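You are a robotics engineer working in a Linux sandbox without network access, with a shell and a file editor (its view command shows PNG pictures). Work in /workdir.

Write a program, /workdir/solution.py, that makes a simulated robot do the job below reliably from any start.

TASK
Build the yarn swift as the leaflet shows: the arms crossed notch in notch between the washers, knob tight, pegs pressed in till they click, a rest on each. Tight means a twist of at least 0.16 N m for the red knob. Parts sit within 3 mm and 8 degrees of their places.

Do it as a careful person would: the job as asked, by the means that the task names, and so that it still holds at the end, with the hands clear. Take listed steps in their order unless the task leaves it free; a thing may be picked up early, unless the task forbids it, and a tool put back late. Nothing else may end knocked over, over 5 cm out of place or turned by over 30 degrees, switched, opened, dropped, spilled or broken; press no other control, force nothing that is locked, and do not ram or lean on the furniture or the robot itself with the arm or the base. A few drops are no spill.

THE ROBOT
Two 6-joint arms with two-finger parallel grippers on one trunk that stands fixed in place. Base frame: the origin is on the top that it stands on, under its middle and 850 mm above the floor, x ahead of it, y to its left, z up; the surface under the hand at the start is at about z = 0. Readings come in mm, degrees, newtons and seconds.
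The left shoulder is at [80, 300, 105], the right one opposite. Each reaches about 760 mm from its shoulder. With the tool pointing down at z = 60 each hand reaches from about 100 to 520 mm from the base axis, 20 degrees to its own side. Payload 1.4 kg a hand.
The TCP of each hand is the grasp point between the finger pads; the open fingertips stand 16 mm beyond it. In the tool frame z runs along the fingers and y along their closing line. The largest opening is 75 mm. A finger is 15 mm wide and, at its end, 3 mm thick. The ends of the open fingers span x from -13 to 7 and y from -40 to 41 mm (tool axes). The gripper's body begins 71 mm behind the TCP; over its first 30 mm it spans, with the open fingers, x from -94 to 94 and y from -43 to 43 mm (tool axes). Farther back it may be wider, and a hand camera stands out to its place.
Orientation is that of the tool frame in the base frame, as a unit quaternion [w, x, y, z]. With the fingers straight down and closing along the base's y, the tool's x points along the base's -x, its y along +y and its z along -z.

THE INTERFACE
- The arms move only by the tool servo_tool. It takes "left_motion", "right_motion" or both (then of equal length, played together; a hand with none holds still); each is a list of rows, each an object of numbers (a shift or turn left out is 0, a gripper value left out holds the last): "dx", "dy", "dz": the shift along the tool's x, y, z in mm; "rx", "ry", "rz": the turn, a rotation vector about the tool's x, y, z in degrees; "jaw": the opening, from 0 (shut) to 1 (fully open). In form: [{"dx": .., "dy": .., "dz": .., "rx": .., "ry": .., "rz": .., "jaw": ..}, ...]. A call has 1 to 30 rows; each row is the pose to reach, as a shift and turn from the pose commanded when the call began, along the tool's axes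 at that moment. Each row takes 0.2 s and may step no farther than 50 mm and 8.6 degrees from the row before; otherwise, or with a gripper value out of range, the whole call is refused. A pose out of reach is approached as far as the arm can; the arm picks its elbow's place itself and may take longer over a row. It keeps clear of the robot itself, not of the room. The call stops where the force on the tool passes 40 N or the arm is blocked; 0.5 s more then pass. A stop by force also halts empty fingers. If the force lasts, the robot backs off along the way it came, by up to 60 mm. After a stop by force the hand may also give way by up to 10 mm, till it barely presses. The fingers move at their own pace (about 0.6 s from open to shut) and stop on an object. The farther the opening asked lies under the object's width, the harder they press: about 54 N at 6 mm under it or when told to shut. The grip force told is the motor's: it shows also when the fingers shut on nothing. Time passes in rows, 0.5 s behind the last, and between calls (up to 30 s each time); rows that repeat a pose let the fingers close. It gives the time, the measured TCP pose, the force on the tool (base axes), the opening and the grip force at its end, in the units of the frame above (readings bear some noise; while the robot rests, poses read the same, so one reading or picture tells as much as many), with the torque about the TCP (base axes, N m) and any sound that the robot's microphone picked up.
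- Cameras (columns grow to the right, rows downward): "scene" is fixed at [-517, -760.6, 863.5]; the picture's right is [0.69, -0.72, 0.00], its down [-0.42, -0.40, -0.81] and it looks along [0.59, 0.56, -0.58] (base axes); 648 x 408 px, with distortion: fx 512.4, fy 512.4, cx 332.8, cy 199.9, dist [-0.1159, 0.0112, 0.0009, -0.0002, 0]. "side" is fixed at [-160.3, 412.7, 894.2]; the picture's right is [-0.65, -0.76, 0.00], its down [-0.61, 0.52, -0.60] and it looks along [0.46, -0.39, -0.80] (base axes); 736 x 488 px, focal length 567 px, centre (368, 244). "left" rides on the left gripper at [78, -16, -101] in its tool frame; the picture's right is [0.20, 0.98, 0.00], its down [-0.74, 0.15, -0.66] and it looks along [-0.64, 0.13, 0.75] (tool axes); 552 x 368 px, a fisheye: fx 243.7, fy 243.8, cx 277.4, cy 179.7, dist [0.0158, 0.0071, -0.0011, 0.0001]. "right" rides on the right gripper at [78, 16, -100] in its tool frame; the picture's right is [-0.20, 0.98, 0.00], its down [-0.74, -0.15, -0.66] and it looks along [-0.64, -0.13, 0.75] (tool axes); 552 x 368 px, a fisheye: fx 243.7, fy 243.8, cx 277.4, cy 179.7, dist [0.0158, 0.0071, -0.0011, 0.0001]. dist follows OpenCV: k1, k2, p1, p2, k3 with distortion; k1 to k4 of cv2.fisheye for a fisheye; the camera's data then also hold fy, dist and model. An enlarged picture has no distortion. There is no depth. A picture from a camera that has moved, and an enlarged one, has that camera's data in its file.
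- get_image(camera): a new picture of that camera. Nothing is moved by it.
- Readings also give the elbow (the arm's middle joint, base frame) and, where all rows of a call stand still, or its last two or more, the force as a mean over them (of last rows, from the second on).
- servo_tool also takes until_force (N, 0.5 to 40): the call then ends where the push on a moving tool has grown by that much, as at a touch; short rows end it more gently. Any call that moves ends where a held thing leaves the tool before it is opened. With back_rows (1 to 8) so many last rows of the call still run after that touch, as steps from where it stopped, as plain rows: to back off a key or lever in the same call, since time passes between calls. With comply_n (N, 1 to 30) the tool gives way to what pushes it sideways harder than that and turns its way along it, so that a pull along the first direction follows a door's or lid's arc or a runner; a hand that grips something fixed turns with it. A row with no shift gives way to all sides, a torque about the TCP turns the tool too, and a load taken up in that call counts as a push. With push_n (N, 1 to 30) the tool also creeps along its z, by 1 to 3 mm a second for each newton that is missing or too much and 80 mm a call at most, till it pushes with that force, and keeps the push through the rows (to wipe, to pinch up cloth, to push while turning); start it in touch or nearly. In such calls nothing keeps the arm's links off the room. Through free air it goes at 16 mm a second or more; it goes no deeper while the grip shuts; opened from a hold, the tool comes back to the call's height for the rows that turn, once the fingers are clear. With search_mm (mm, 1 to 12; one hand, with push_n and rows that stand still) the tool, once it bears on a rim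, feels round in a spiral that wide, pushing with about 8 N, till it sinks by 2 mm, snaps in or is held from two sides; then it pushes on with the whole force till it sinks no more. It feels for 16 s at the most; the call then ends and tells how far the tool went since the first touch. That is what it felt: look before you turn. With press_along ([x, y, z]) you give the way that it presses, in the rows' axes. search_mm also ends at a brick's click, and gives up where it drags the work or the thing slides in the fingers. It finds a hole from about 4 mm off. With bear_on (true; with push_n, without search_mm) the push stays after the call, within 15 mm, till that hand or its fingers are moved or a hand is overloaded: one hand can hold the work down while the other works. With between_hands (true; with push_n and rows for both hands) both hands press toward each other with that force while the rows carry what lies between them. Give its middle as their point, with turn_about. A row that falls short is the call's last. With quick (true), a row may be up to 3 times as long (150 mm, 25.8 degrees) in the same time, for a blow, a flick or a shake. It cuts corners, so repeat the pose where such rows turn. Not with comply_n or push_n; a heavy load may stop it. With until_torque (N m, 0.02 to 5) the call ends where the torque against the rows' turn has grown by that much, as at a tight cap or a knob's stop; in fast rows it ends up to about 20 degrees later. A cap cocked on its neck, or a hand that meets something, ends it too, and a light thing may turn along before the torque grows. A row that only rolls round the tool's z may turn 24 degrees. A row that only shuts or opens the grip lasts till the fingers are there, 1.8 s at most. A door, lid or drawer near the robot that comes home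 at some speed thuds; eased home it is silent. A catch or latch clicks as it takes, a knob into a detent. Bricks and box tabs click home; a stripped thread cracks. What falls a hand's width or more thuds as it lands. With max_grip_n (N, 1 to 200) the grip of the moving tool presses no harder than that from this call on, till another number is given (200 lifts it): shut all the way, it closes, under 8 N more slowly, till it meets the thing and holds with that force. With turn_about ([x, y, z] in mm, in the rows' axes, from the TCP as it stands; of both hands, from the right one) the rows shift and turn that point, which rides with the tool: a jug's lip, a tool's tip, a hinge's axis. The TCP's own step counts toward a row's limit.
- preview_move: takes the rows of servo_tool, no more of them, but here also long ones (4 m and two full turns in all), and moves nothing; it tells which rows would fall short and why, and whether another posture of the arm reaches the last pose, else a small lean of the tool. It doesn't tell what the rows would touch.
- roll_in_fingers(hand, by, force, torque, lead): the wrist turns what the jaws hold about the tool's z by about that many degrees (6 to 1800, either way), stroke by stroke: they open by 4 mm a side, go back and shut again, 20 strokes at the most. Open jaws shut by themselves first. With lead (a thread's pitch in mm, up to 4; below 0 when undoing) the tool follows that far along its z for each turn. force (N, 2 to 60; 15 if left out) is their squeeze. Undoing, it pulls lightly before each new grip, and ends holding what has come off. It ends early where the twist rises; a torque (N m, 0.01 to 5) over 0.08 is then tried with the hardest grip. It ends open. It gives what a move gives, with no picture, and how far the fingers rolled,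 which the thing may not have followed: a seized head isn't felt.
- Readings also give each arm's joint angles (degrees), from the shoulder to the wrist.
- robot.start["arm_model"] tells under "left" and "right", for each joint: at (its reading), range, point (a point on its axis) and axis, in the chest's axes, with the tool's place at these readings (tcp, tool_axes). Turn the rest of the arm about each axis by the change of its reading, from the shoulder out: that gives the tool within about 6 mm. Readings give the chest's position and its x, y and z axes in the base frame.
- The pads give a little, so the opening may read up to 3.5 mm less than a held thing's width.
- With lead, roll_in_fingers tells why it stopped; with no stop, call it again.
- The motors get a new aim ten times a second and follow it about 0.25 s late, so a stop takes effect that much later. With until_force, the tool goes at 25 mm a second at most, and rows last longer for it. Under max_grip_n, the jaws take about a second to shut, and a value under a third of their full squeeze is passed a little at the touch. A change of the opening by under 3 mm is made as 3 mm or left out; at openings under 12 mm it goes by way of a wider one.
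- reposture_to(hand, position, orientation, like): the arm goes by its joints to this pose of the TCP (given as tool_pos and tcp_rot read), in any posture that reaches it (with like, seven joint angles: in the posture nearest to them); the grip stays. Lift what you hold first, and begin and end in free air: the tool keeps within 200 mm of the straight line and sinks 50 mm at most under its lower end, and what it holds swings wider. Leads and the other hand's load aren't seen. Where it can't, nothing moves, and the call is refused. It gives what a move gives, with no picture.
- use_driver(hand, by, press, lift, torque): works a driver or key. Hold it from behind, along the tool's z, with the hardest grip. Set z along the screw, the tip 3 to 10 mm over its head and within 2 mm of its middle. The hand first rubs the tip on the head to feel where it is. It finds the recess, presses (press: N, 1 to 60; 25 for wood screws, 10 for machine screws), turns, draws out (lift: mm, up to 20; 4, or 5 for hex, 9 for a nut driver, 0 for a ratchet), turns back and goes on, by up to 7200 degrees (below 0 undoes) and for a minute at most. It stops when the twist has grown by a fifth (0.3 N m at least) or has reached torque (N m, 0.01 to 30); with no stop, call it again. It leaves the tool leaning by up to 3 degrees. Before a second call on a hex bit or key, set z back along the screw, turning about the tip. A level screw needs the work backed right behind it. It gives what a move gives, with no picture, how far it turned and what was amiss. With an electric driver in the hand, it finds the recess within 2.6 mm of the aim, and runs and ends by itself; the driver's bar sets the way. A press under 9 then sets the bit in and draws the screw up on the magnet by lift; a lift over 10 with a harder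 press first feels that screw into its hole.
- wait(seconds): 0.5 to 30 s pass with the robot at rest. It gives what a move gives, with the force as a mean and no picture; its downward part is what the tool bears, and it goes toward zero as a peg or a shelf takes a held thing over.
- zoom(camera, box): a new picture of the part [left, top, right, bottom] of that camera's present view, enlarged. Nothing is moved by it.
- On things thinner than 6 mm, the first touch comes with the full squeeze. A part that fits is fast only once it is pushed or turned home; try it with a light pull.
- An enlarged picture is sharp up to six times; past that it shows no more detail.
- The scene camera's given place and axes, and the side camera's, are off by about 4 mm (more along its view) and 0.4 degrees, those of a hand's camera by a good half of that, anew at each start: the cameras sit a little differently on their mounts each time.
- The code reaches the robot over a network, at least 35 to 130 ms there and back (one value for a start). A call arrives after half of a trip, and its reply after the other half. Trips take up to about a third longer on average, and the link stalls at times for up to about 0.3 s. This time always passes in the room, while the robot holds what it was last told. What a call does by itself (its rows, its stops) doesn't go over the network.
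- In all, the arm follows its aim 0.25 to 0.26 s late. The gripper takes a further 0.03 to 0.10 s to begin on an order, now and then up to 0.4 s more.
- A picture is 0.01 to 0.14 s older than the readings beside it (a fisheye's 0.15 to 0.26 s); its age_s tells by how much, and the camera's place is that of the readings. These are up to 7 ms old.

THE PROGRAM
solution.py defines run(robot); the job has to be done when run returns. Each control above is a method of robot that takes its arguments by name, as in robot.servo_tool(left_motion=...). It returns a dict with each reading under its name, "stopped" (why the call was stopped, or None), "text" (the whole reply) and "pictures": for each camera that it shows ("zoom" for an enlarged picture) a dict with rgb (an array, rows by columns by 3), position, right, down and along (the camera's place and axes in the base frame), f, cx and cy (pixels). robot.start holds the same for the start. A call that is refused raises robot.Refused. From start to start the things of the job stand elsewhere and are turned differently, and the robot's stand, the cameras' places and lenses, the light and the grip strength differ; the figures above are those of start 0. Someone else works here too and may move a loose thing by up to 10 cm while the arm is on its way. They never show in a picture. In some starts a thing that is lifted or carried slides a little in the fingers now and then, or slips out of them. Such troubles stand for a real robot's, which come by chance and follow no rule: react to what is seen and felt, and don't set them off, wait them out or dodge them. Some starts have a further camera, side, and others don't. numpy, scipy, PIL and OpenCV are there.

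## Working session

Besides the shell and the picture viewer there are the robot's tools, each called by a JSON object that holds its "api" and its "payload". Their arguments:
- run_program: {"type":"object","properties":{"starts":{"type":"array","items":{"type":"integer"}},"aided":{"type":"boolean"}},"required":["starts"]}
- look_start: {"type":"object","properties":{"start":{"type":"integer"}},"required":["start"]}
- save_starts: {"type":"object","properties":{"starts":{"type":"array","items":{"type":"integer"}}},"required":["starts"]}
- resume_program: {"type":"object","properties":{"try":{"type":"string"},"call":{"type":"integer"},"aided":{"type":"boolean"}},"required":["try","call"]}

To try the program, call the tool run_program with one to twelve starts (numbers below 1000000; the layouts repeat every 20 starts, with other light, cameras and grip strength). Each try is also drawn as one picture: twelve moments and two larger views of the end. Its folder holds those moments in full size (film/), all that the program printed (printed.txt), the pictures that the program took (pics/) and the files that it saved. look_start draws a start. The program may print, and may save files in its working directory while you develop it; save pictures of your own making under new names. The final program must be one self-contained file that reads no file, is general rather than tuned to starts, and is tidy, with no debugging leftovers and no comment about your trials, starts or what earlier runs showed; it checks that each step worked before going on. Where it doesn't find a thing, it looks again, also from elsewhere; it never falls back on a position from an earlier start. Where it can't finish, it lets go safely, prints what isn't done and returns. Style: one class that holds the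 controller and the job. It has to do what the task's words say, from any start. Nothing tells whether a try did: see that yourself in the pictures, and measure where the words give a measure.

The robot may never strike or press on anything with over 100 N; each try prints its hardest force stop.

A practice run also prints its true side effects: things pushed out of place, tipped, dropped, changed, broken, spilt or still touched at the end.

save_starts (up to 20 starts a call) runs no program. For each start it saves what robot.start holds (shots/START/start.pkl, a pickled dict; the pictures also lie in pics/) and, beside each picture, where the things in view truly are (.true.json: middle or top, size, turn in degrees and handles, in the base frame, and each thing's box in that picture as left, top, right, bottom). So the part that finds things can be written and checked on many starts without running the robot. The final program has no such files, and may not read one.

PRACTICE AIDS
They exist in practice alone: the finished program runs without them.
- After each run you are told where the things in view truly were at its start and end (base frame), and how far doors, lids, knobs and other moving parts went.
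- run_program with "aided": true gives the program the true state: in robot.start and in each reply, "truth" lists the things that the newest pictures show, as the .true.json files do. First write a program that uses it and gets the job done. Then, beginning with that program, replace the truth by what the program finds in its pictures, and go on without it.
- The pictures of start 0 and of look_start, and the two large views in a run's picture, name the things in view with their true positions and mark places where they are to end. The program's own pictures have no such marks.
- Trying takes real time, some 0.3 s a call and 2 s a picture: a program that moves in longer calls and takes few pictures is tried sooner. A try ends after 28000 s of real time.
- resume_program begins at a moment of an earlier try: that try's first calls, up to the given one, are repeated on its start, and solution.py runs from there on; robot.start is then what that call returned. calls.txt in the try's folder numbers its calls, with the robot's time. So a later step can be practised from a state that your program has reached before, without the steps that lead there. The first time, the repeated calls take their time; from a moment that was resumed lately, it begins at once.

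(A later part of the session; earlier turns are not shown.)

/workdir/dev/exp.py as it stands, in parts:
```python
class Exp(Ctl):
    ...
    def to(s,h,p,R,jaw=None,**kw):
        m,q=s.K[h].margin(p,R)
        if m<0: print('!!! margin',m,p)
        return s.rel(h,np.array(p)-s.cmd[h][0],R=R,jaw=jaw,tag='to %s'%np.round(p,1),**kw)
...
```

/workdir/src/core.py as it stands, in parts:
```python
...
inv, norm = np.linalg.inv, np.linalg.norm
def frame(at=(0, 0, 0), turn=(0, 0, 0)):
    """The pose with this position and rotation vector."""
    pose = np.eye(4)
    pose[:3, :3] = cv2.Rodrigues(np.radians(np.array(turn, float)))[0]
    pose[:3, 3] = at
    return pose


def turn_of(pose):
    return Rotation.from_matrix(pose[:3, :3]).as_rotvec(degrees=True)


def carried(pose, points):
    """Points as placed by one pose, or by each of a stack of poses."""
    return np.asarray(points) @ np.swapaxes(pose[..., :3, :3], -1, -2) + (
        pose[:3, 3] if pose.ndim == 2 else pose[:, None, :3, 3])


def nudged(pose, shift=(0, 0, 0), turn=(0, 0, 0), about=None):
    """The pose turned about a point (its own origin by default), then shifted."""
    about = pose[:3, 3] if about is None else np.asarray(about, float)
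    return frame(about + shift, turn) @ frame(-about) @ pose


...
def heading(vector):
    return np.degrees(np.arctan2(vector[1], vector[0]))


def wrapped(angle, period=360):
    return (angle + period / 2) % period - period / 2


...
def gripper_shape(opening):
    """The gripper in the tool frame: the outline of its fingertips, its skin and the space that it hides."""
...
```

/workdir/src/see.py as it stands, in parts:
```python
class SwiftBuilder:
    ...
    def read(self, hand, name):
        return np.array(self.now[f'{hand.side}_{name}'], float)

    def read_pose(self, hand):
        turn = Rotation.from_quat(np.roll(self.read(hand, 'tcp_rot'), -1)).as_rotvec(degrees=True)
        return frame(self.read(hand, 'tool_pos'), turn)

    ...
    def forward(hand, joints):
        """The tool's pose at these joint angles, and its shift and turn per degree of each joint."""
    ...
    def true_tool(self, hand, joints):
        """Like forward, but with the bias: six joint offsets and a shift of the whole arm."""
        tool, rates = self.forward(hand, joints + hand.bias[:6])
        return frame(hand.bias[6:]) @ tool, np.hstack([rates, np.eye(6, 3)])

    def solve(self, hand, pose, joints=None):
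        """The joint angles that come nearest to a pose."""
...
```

```bash
cd /workdir; cat dev/common.py; cat dev/exp.py; cat dev/mk.sh; cat /tmp/v/t7.py; ls runs
```

```text
import numpy as np, cv2, pickle, time
from scipy.spatial.transform import Rotation as Rot

def q2R(q):
    return Rot.from_quat([q[1],q[2],q[3],q[0]]).as_matrix()
DOWN=np.array([[-1.,0,0],[0,1,0],[0,0,-1]])
def Rz(a): return Rot.from_euler('z',a,degrees=True).as_matrix()
def Ry(a): return Rot.from_euler('y',a,degrees=True).as_matrix()
def Rx(a): return Rot.from_euler('x',a,degrees=True).as_matrix()
class Ctl:
    def __init__(s,robot):
        s.r=robot; s.last=robot.start
        s.cmd={h:(np.array(s.last[h+'_tool_pos'],float),q2R(s.last[h+'_tcp_rot'])) for h in('left','right')}
    def pose(s,h): return np.array(s.last[h+'_tool_pos'],float),q2R(s.last[h+'_tcp_rot'])
    def rows(s,h,p,R,jaw=None,step=30,astep=8,hold=0):
        p0,R0=s.cmd[h]
        d=R0.T@(np.array(p)-p0); rv=Rot.from_matrix(R0.T@R).as_rotvec(degrees=True)
        n=int(max(1,np.ceil(np.linalg.norm(d)/step),np.ceil(np.linalg.norm(rv)/astep)))
        rows=[]
        for i in list(range(1,n+1))+[n]*hold:
            a=i/n
            row=dict(zip(('dx','dy','dz','rx','ry','rz'),[float(x) for x in list(d*a)+list(rv*a)]))
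            if jaw is not None: row['jaw']=jaw
            rows.append(row)
        return rows
    def move(s,h,p,R,jaw=None,step=30,hold=0,astep=8,**kw):
        rows=s.rows(h,p,R,jaw,step,astep,hold)
        s.last=s.r.servo_tool(**{h+'_motion':rows},**kw)
        s.cmd[h]=(np.array(p,float),R)
        pp,RR=s.pose(h)
        print(h,'cmd',np.round(p,1),'err',np.round(pp-p,1),'rot',np.round(Rot.from_matrix(RR@R.T).as_rotvec(degrees=True),1),'F',s.last[h+'_force'],'stop',s.last['stopped'],list(s.last.get('pictures',{})))
        return s.last

class Kin:
    J=[0,1,3,4,5,6]
    def __init__(s,start,h):
        m=start['arm_model'][h]
        s.at=np.array(m['at'])[s.J]; s.rng=np.array(m['range'])[s.J]
        s.pt=np.array(m['point'])[s.J]+np.array(start['chest position']); s.ax=np.array(m['axis'])[s.J]
        s.ax/=np.linalg.norm(s.ax,axis=1)[:,None]
        s.p0=np.array(m['tcp'])+np.array(start['chest position']); U,_,V=np.linalg.svd(np.array(m['tool_axes']).T); s.R0=U@V
    def fk(s,q,jac=False):
        R=np.eye(3); t=np.zeros(3); ax=[]; pt=[]
        for i in range(6):
            ax.append(R@s.ax[i]); pt.append(R@s.pt[i]+t)
            Ri=cv2.Rodrigues(s.ax[i]*np.radians(q[i]-s.at[i]))[0]
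            t=t+R@(s.pt[i]-Ri@s.pt[i]); R=R@Ri
        p=R@s.p0+t; Rt=R@s.R0
        if not jac: return p,Rt
        ax=np.array(ax); pt=np.array(pt)
        return p,Rt,np.vstack([np.cross(ax,p-pt).T,ax.T]),pt
    def ik(s,p,R,q=None):
        q=s.at.copy() if q is None else np.array(q,float)
        for it in range(60):
            pp,RR,J,_=s.fk(q,True)
            e=np.r_[p-pp,cv2.Rodrigues(R@RR.T)[0].ravel()]
            if np.abs(e[:3]).max()<1e-3 and np.abs(e[3:]).max()<1e-5: return q,True
            W=np.r_[1,1,1,200,200,200]
            dq=np.degrees(np.linalg.solve((J.T*W**2)@J+25*np.eye(6),(J.T*W**2)@e))
            q=q+dq*min(1,20/np.abs(dq).max())
        return q,False
    def margin(s,p,R):
        q,ok=s.ik(np.array(p,float),R)
        return (np.minimum(q-s.rng[:,0],s.rng[:,1]-q).min() if ok else -99),q

BASE={'left':np.array([60.,300]),'right':np.array([60.,-300])}
def ori(yaw,tilt=0):
    return Rz(yaw)@Ry(-tilt)@DOWN
def radial(h,p):
    d=np.array(p[:2])-BASE[h]; return np.degrees(np.arctan2(d[1],d[0]))
def slim(r): return {k:v for k,v in r.items() if k not in('text','pictures','truth','arm_model')}
class Exp(Ctl):
    def __init__(s,robot):
        super().__init__(robot); s.K={h:Kin(pickle.loads(ARM),h) for h in BASE} if 'arm_model' not in robot.start else {h:Kin(robot.start,h) for h in BASE}
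        s.tr=robot.start.get('truth')
    def say(s,r,tag=''):
        s.last=r
        ex={k:v for k,v in slim(r).items() if not any(k.endswith(e) for e in('_pos','_rot','_force','_torque','_width','angles','elbow','axes','position','z of')) and k!='t' and v is not None}
        print(tag,'t',r.get('t'),ex,*[(h[0],r[h+'_tool_pos'],r[h+'_force'],r[h+'_ft_torque'],r[h+'_width'],r[h+'_grasp_force']) for h in BASE if h==s.h])
        return r
    def things(s,name,cam='side'):
        r=s.r.get_image(camera=cam); return [o for o in r['truth'] if name in o['name']]
    def near(s,name,p,cam='side'):
        o=min(s.things(name,cam),key=lambda o:np.linalg.norm(np.array(o['centre'])-p)); print('   truth',o['name'],o['centre'],o['yaw'],o['tilt']); return o
    def rel(s,h,d,n=None,R=None,jaw=None,hold=0,tag='rel',**kw):
        s.h=h; p0,R0=s.cmd[h]; d=np.array(d,float); R=R0 if R is None else R
        rows=s.rows(h,p0+d,R,jaw,step=30 if n is None else np.linalg.norm(d)/n+1e-6,hold=hold)
        r=s.r.servo_tool(**{h+'_motion':rows},**kw); s.say(r,tag)
        s.cmd[h]=(p0+d,R) if not r['stopped'] and not kw.get('push_n') else s.pose(h)
        return r
    def to(s,h,p,R,jaw=None,**kw):
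        m,q=s.K[h].margin(p,R)
        if m<0: print('!!! margin',m,p)
        return s.rel(h,np.array(p)-s.cmd[h][0],R=R,jaw=jaw,tag='to %s'%np.round(p,1),**kw)
    def fine(s,h,p,R,tol=.7,tries=4):
        K=s.K[h]; s.h=h; p=np.array(p,float)
        if np.linalg.norm(s.cmd[h][0]-p)>30 or np.abs(s.cmd[h][1]-R).max()>.06: s.to(h,p+[0,0,20],R)
        qd=K.ik(p,R)[0]; up=K.ik(p+[0,0,8],R,qd)[0]-qd
        sg=np.where(up>=0,1,-1); back=up+sg*np.array([1,1.7,1.7,1.7,1.7,1.4])
        off=-sg*np.array([.36,.8,.65,.65,.73,.55])
        for i in range(tries):
            qs=[qd+off+back*a for a in(.5,1,1,.83,.66,.5,.37,.24,.13,.06,0,0)]
            rows=[s.rows(h,*K.fk(q),step=999,astep=99)[0] for q in qs]
            r=s.r.servo_tool(**{h+'_motion':rows}); s.last=r; s.cmd[h]=K.fk(qs[-1])
            pm,Rm=s.pose(h); e=pm-p; print('   fine',np.round(e,1),np.round(Rot.from_matrix(Rm@R.T).as_rotvec(degrees=True),1))
            if np.linalg.norm(e[:2])<tol and abs(e[2])<1: break
            off+=(qd-K.ik(pm,Rm,qd)[0])*(1 if i==0 else .6)
    def zoom(s,cam,P,rad):
        im=s.r.get_image(camera=cam)['pictures'][cam] if cam in BASE else s.r.start['pictures'][cam] if cam in s.r.start.get('pictures',{}) else s.r.get_image(camera=cam)['pictures'][cam]
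        C=Cam(im); u=C.proj(P)[0]; r=rad*C.f[0]/np.linalg.norm(C.pos-P); H,W=im['rgb'].shape[:2]
        return s.r.zoom(camera=cam,box=[int(max(0,u[0]-r)),int(max(0,u[1]-r)),int(min(W,u[0]+r)),int(min(H,u[1]+r))])['pictures']['zoom']
    def align(s,h,name,goal,R,n=3,cam='side'):
        for i in range(n):
            o=s.near(name,s.pose(h)[0],cam); e=np.array(goal)-o['centre']
            if np.abs(e).max()<.6: break
            s.fine(h,s.pose(h)[0]+e,R)
    def pickarm(s,name):
        h='left'
        for k in range(3):
            s.to(h,[300,230,120],ori(-80,25),jaw=.65)
            o=s.near(name,[320,285,17],h); a=np.radians(o['yaw']); p=np.array(o['centre'])+28*np.array([np.cos(a),np.sin(a),0]); R=ori(o['yaw'],25)
            s.to(h,p+[0,0,60],R); s.fine(h,p-R@[0,0,10],R,tol=1.5)
            s.rel(h,[0,0,0],jaw=0,hold=3,max_grip_n=200); s.rel(h,[0,0,50]); s.rel(h,[0,0,50],hold=2); s.near(name,[320,285,60],h)
            if s.last['left_width']>25 and s.last['left_grasp_force']>10: return
    def goq(s,h,q,n=3,hold=2,**kw):
        p,R=s.K[h].fk(q); s.h=h
        rows=s.rows(h,p,R,step=max(1e-3,np.linalg.norm(p-s.cmd[h][0])/n+1e-6),hold=hold)
        r=s.r.servo_tool(**{h+'_motion':rows},**kw); s.say(r,'goq'); s.cmd[h]=(p,R) if not r['stopped'] else s.pose(h); return r
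    def push(s,h,p,R,F,**kw):
        K=s.K[h]; q=K.ik(p,R,np.array(s.last[h+'_joint angles'])[Kin.J])[0]; J=K.fk(q,True)[2]
        return s.goq(h,q+np.degrees(J[:3].T@np.array(F,float)/1000/np.array([80,80,80,10,10,10])),**kw)
    def show(s):
        T=s.r.get_image(camera='side')['truth']
        print('   ',[(o['name'][:9],o['centre'],o['yaw'],o['tilt']) for o in T if 'dark' in o['name'] or 'base' in o['name'] or ('swift peg' in o['name'] and o['centre'][2]>90) or ('rest' in o['name'] and o['centre'][2]>40)])
#!/bin/bash
# build an experiment: stdin = run()
cd /workdir
{ cat dev/common.py; sed 's/^from common import \*//' dev/vis.py; python3 -c "
import pickle
s=pickle.load(open('shots/${1:-0}/start.pkl','rb')); print('ARM=',pickle.dumps({k:s[k] for k in('arm_model','chest position')}))"; cat dev/exp.py; cat; } > solution.py
exec(open('/workdir/dev/off.py').read())
import time
D=pickle.load(open('/tmp/v/truefit.pkl','rb'))
for st in map(int,sys.argv[1:]):
    b=builder(st); d=pickle.load(open(f'runs/021_start{st}/log.pkl','rb'))
    for e in d['L']:
        h=getattr(b,e['h']); b.now=e['read']; t0=time.time()
        if 'zoom' in e: b.calibrate(b.view_of(h,e['zoom']))
        v=b.view_of(h,e['pic'])
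        if e['tag']=='A':
            names=['dark arm','pale arm','washer','knob','base'] if e['h']=='left' else ['rest','peg','base']
            b.discover(v,names); b.discover(v,names)
        else: b.track(v,12)
        f=[x for x in D if (x['st'],x['h'],x['tag'])==(st,e['h'],e['tag'])][0]
        Tt=b.forward(h,v.joints+f['bias'])[0]; Te=b.true_tool(h,v.joints)[0]; E=Tt@inv(Te); T=true_parts(e['truth']+d['start']['truth'])
        s=''
        for p in b.parts:
            if p.seen:
                er=min((carried(E,p.pose[:3,3])-t.pose[:3,3] for t in T if t.name==p.name),key=norm); s+=' %s%.0f/%.1f'%(p.name[:2],p.match*100,norm(er))
        print(st,e['h'][0],e['tag'].ljust(2),'tilt',turn_of(E)[:2].round(1),'z %.1f'%(Tt-Te)[2,3],s,'miss',[n for n in KINDS if b.missing(n)] if e['tag']=='A' else '','%.1fs'%(time.time()-t0))
002_start0
003_start0
004_start0
005_start0
005_start5
006_start0
007_start0
008_start0
009_start0
010_start0
011_start0
012_start0
013_start0
014_start0
015_start0
016_start0
017_start0
018_start0
019_start0
020_start0
021_start0
021_start1
021_start2
021_start3
021_start4
021_start5
021_start6
021_start7
021_start8
021_start9
```

View /workdir/start0/pics/000_scene.png

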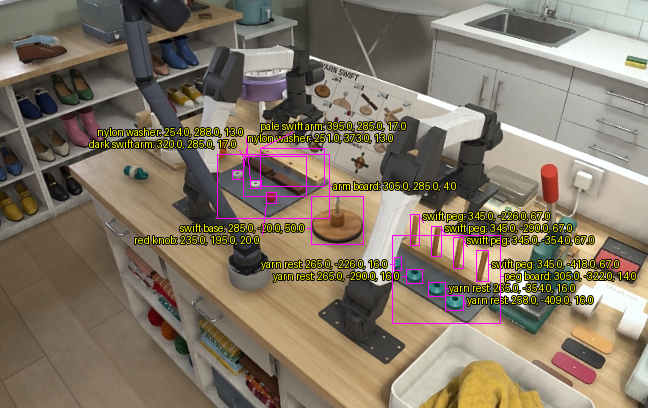

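View /workdir/start0/pics/000_side.png

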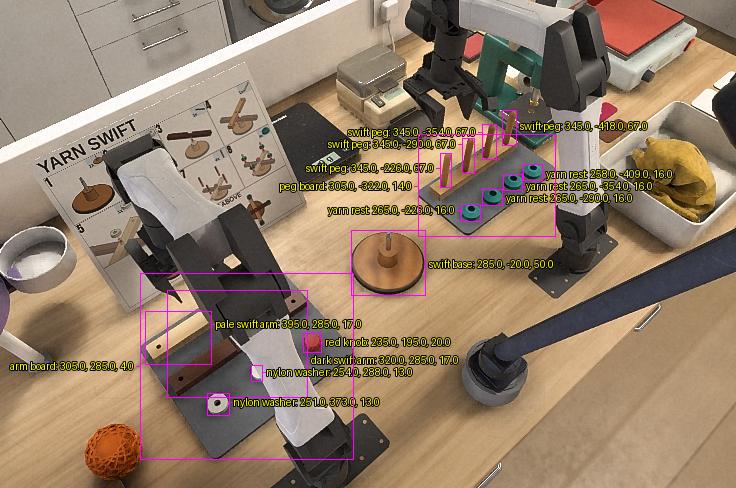

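```bash
cd /workdir; ls runs/021_start1 runs/021_start1/pics | head -50; python3 - <<'E'
import pickle,cv2,numpy as np
d=pickle.load(open('runs/021_start1/log.pkl','rb'))
s=pickle.load(open('shots/1/start.pkl','rb'))
ims=[s['pictures']['left']['rgb'],s['pictures']['right']['rgb']]+[e['pic']['rgb'] for e in d['L']]
print([(e['h'],e['tag']) for e in d['L']])
ims=ims[:12]
cv2.imwrite('/tmp/v/m.png',np.vstack([np.hstack(ims[i:i+3]) for i in range(0,12,3)])[...,::-1])
m=s['arm_model']['left']
for k in m: print(k,np.round(m[k],2).tolist())
E
```

```text
runs/021_start1:
calls.txt
film
film.png
log.pkl
pics
printed.txt
solution.py

runs/021_start1/pics:
000_left.json
000_left.png
000_right.json
000_right.png
000_scene.json
000_scene.png
000_side.json
000_side.png
003_left.json
003_left.png
004_zoom.json
004_zoom.png
007_left.json
007_left.png
009_left.json
009_left.png
011_left.json
011_left.png
015_left.json
015_left.png
017_left.json
017_left.png
022_right.json
022_right.png
023_zoom.json
023_zoom.png
026_right.json
026_right.png
028_right.json
028_right.png
030_right.json
030_right.png
033_right.json
033_right.png
036_right.json
036_right.png
[('left', 'A'), ('left', 'B'), ('left', 'S'), ('left', 'S2'), ('left', 'W'), ('left', 'D'), ('right', 'A'), ('right', 'B'), ('right', 'S'), ('right', 'S2'), ('right', 'P'), ('right', 'R')]
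at [0.64, 24.78, 0.0, 76.22, 79.18, 89.48, 0.89]
range [[-148.0, 173.0], [-88.0, 118.0], [0.0, 0.0], [2.0, 175.0], [-88.0, 88.0], [2.0, 178.0], [-118.0, 118.0]]
point [[60.0, 300.0, -40.9], [80.0, 299.8, 0.0], [80.0, 299.8, 0.0], [190.7, 298.5, 239.7], [442.6, 295.7, 251.9], [481.9, 295.3, 177.7], [442.2, 295.4, 142.6]]
axis [[0.0, 0.0, -1.0], [0.01, 1.0, 0.0], [0.0, 0.0, 0.0], [0.01, 1.0, 0.0], [0.01, 1.0, 0.0], [1.0, -0.01, -0.0], [0.0, 0.01, 1.0]]Traceback (most recent call last):
  File "<stdin>", line 9, in <module>
    return _wrapfunc(a, 'round', decimals=decimals, out=out)
    return _wrapit(obj, method, *args, **kwds)
    result = getattr(arr, method)(*args, **kwds)
numpy._core._exceptions._UFuncOutputCastingError: Cannot cast ufunc 'multiply' output from dtype('float64') to dtype('bool') with casting rule 'same_kind'
```

View /tmp/v/m.png

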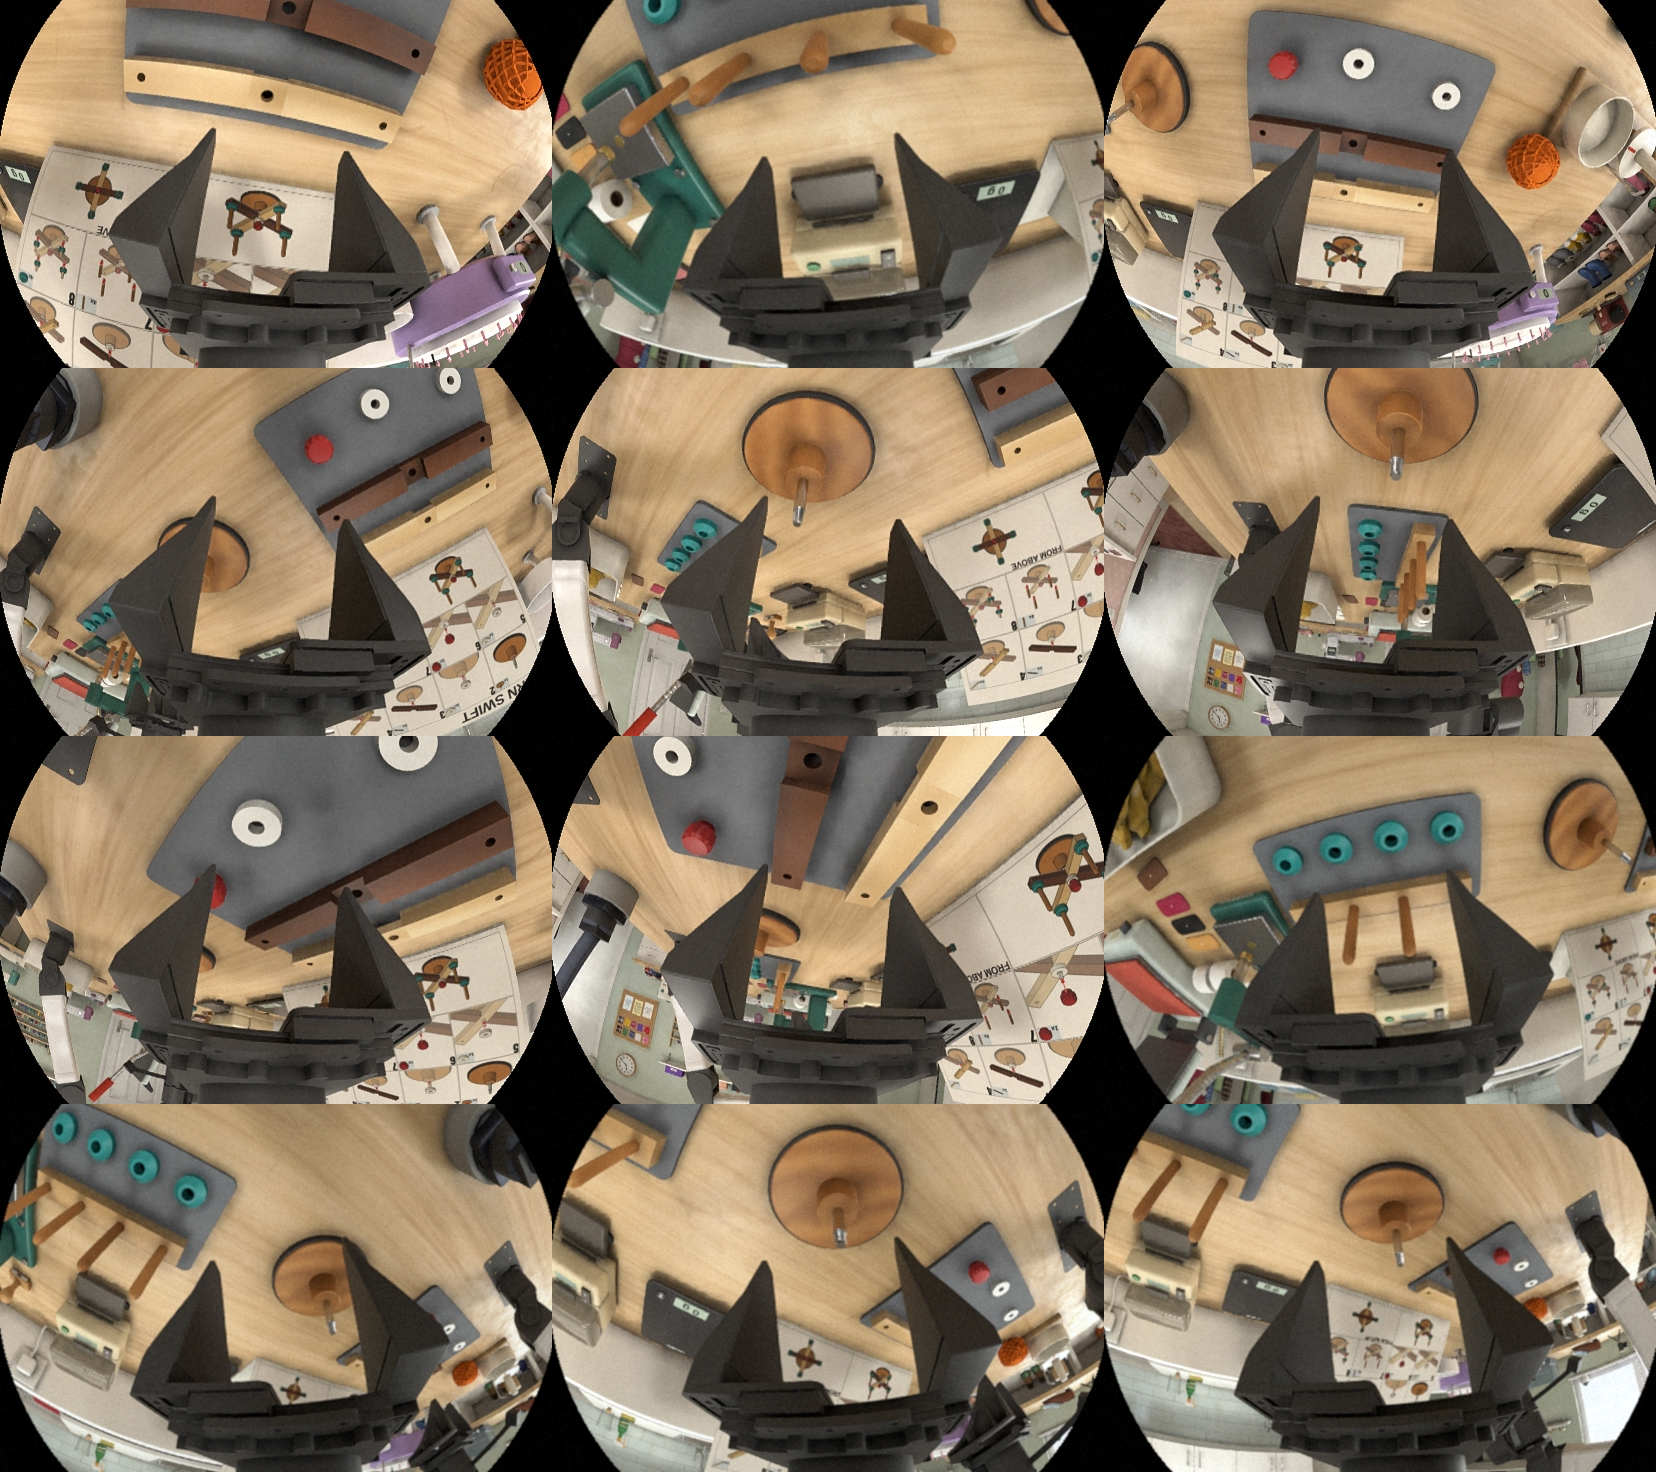

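```bash
cd /workdir; grep -rh -i "out of reach" runs/*/printed.txt | head -3 | cut -c1-600; grep -rh "heard" runs/*/printed.txt | cut -c1-160 | head -8; grep -rh "'stopped'" runs/*/printed.txt | grep -o "'stopped': '[^']*'" | sort | uniq -c | sort -rn | head -12
cat > src/move.py <<'E'
    # Moving

    BAND = np.array([.37, .75, 1, .8, .72, .65])  # how far friction lets each joint trail its aim
    STIFFNESS = np.array([80, 80, 80, 10, 10, 10])  # N m per radian

    def joints(self, hand):
        return self.solve(hand, self.read_pose(hand), self.read(hand, 'joint angles')[self.JOINTS])

    def tool(self, hand):
        return self.true_tool(hand, self.joints(hand))[0]

    def joints_for(self, hand, pose, near=None):
        """The readings at which the tool truly has this pose."""
        return self.solve(hand, frame(-hand.bias[6:]) @ pose, near) - hand.bias[:6]

    def take_stock(self, hand):
        """Starts the aim afresh from where the arm is."""
        hand.aim, hand.goal, hand.lead, hand.trim = self.read_pose(hand), self.joints(hand), np.zeros(6), np.zeros(6)

    def command(self, hand, aims, jaw=None, **options):
        """Plays these aims, cut into rows; tells whether they ran to their end."""
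        path, self.heard = [hand.aim], ''
        for aim in aims:
            last, step = path[-1], inv(path[-1]) @ aim
            rows = int(max(norm(step[:3, 3]) / 45, norm(turn_of(step)) / 8.4)) + 1
            path += [last @ frame(step[:3, 3] * row / rows, turn_of(step) * row / rows) for row in range(1, rows + 1)]
        for first in range(1, len(path), 20):
            steps = [inv(hand.aim) @ aim for aim in path[first:first + 20]]
            rows = [dict(zip(('dx', 'dy', 'dz', 'rx', 'ry', 'rz'), map(float, [*step[:3, 3], *turn_of(step)])))
                    for step in steps]
            if jaw is not None:
                rows[0]['jaw'] = jaw / 75
            self.now = self.robot.servo_tool(**{f'{hand.side}_motion': rows}, **options)
            self.heard += str(self.now.get('heard') or '')
            hand.aim = path[first + len(rows) - 1]
            if self.now['stopped'] or 'out of reach' in self.now['text']:
                self.take_stock(hand)
                return False
        return True

    def drive(self, hand, path, push=0, **options):
        """Goes through these joint angles, leading each joint by its friction, and rests there."""
        aims = []
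        for joints in path:
            hand.lead, hand.goal = np.clip(hand.lead + 3 * (joints - hand.goal), -self.BAND, self.BAND), joints
            torques = -push * np.degrees(self.forward(hand, joints)[1][2]) / 1000
            aims.append(self.forward(hand, joints + hand.lead + hand.trim + np.degrees(torques / self.STIFFNESS))[0])
        return self.command(hand, aims + aims[-1:], **options)

    def follow(self, hand, poses, **options):
        path = [hand.goal]
        for pose in poses:
            path.append(self.joints_for(hand, pose, path[-1]))
        return self.drive(hand, path[1:], **options)

    def meant(self, hand):
        """The pose that the tool was last sent to."""
        return self.true_tool(hand, hand.goal)[0]

    def slide(self, hand, shift, pace=2.5, **options):
        """Shifts the tool along a straight line; returns how far above its goal it ends."""
        start, rows = self.meant(hand), int(norm(shift) / pace) + 1
        self.follow(hand, [nudged(start, np.array(shift) * row / rows) for row in range(1, rows + 1)], **options)
        return self.tool(hand)[2, 3] - start[2, 3] - shift[2]

    def swing(self, hand, about, angle, drop=0, **options):
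        """Turns the tool round an upright axis."""
        start, shares = self.meant(hand), np.linspace(0, 1, int(abs(angle) / options.pop('pace', 8)) + 2)[1:]
        return self.follow(hand, [nudged(start, (0, 0, -drop * share), (0, 0, angle * share), about)
                                  for share in shares], **options)

    def settle(self, hand, pose, within=.6):
        """Comes to rest at a pose from above, every joint against its friction as in a descent."""
        joints = self.joints_for(hand, pose, hand.goal)
        back = self.joints_for(hand, nudged(pose, (0, 0, 8)), joints) - joints
        back += np.where(back >= 0, 1, -1) * [1, 1.7, 1.7, 1.7, 1.7, 1.4]
        for gain in (.9, .6, .6, .5, .5):
            self.drive(hand, [joints + back * share for share in (.5, 1, 1, .83, .66, .5, .37, .24, .13, .06, 0)])
            if self.off_by(hand, pose) < within:
                return
            hand.trim = np.clip(hand.trim + gain * (joints - self.joints(hand)), -2, 2)

    def off_by(self, hand, pose):
        """How far the working point lies beside where it would be with the tool at this pose."""
        point = (0, 0, 10) if hand.held is None else hand.held.pose[:3, 3]
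        return norm((carried(self.tool(hand), point) - carried(pose, point)) * [1, 1, .3])

    def set_jaws(self, hand, opening, squeeze=200):
        self.command(hand, [hand.aim] * 3, jaw=opening, max_grip_n=squeeze)

    # Planning

    def obstacles(self, ignored=()):
        skins = [carried(part.pose, part.shape.skin) for part in self.parts if part.hand is None and part not in ignored]
        return cKDTree(np.vstack([np.full((1, 3), 1e4), *skins]))

    def within_reach(self, hand, pose):
        joints = self.joints_for(hand, pose)
        margin = min((joints - hand.limits[:, 0]).min(), (hand.limits[:, 1] - joints).min())
        camera = carried(pose, hand.mount[:3, 3]) - hand.foot
        return (margin > 4 and np.abs(self.true_tool(hand, joints)[0] - pose).max() < .1
                and norm(camera[:2]) > 110 and abs(joints[4] - 90) < 65)

    def best_stance(self, hand, options, rise, skin, ignored=()):
        """Out of (cost, pose) options, the best that stays in reach and clear up to this far above the pose."""
        obstacles, best = self.obstacles(ignored), (np.inf, None)
        for cost, pose in sorted(options, key=lambda option: option[0]):
            if cost >= best[0]:
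                break
            poses = [nudged(pose, (0, 0, up)) for up in (rise, 0, rise / 2)]
            gap = obstacles.query(carried(np.array(poses), skin), distance_upper_bound=22)[0].min()
            cost += (max(0, 22 - gap) / 7) ** 2
            if gap > 2 and cost < best[0] and all(self.within_reach(hand, each) for each in poses[:2]):
                best = cost, pose
        return best

    def turned_from_radial(self, hand, pose):
        return wrapped(heading(-pose[:3, 0]) - heading(pose[:3, 3] - hand.foot))

    def travel(self, hand, pose, opening=None):
        """Goes to a pose through free air, in an arch as high as the things in between demand."""
        skin = gripper_shape(opening or float(self.read(hand, 'width'))).skin
        if hand.held:
            skin = np.vstack([skin, carried(hand.held.pose, hand.held.shape.skin)])
        start, end, obstacles = hand.goal, self.joints_for(hand, pose), self.obstacles()

        def arch(height, edge, steps):
            share = np.linspace(0, 1, steps + 1)[1:, None]
            across = np.clip((share - edge / 2) / (1 - edge), 0, 1)
            lift = height * np.sin(np.pi / 2 * np.minimum(1, np.minimum(share, 1 - share) / .3))
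            return start + (end - start) * across + lift * [0, -1, 0, 0, 0, 0]

        def risk(route):
            points = carried(np.array([self.true_tool(hand, joints)[0] for joints in arch(*route, 24)]), skin)
            gaps = np.minimum(obstacles.query(points, distance_upper_bound=35)[0], points[..., 2] - self.BOARD).min(1)
            return (np.maximum(35 - gaps, 0) ** 3).sum() + 100 * route[0]

        route = min([(0, 0), *product((6, 12, 20, 30), (.2, .45))], key=risk)
        steps = int(np.abs(end - start).max() / 5 + route[0] / 2) + 3
        if not self.drive(hand, arch(*route, steps), jaw=opening):
            self.drive(hand, [hand.goal + np.array([0, -6, 0, 0, 0, 0])])
            return False
        return True
E
sed -i 's/^from scipy.spatial.transform import Rotation/from scipy.spatial import cKDTree\nfrom scipy.spatial.transform import Rotation/' src/core.py
```

```text
left hand out of reach, approached as far as the arm can: row 4 (row 4: joint 4 at its end (1 is at the shoulder); short by 20.0 mm and 0.0 degrees)
{'stopped': None, 't': 1.4, 'left_tool_pos': [348.1, 344.2, 170.6], 'left_tcp_rot': [0.007, -0.005, 1.0, -0.003], 'left_force': [4.6, -0.2, 2.3], 'left_ft_torque': [-0.03, -0.06, 0.05], 'left_width': 75.0, 'left_grasp_force': 0.1, 'left_joint angles': [-7.8, 14.2, 0.0, 78.0, 87.0, 89.6, -7.2], 'left_elbow': [144.0, 311.0, 360.9], 'left hand out of reach, approached as far as the arm can': 'row 4 (row 4: joint 4 at its end (1 is at the shoulder); short by 20.0 mm and 0.0 degrees)', 'right_tool_pos': [397.9, -293.9, 125.5], 'right_tcp_rot': [-0.005, 0.001, 1.0, 0.007], 'right_force': [0.3, 0.0, 
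goq t 477.3 {'left_mean force': [0.08, -0.21, 0.03], 'right_mean force': [0.34, 0.44, 10.82], 'heard': 'snap'} ('r', [274.0, -141.0, 142.5], [0.8, -0.1, 10.2], 
      4 'stopped': 'the jaws are shut, and hold nothing'
      1 'stopped': 'the grip shut on nothing'
      1 'stopped': 'stopped in row 8 (right hand): the held thing left the tool; the commanded pose is now the measured one'
      1 'stopped': 'stopped in row 1 (left hand): the held thing left the tool; the commanded pose is now the measured one'
```

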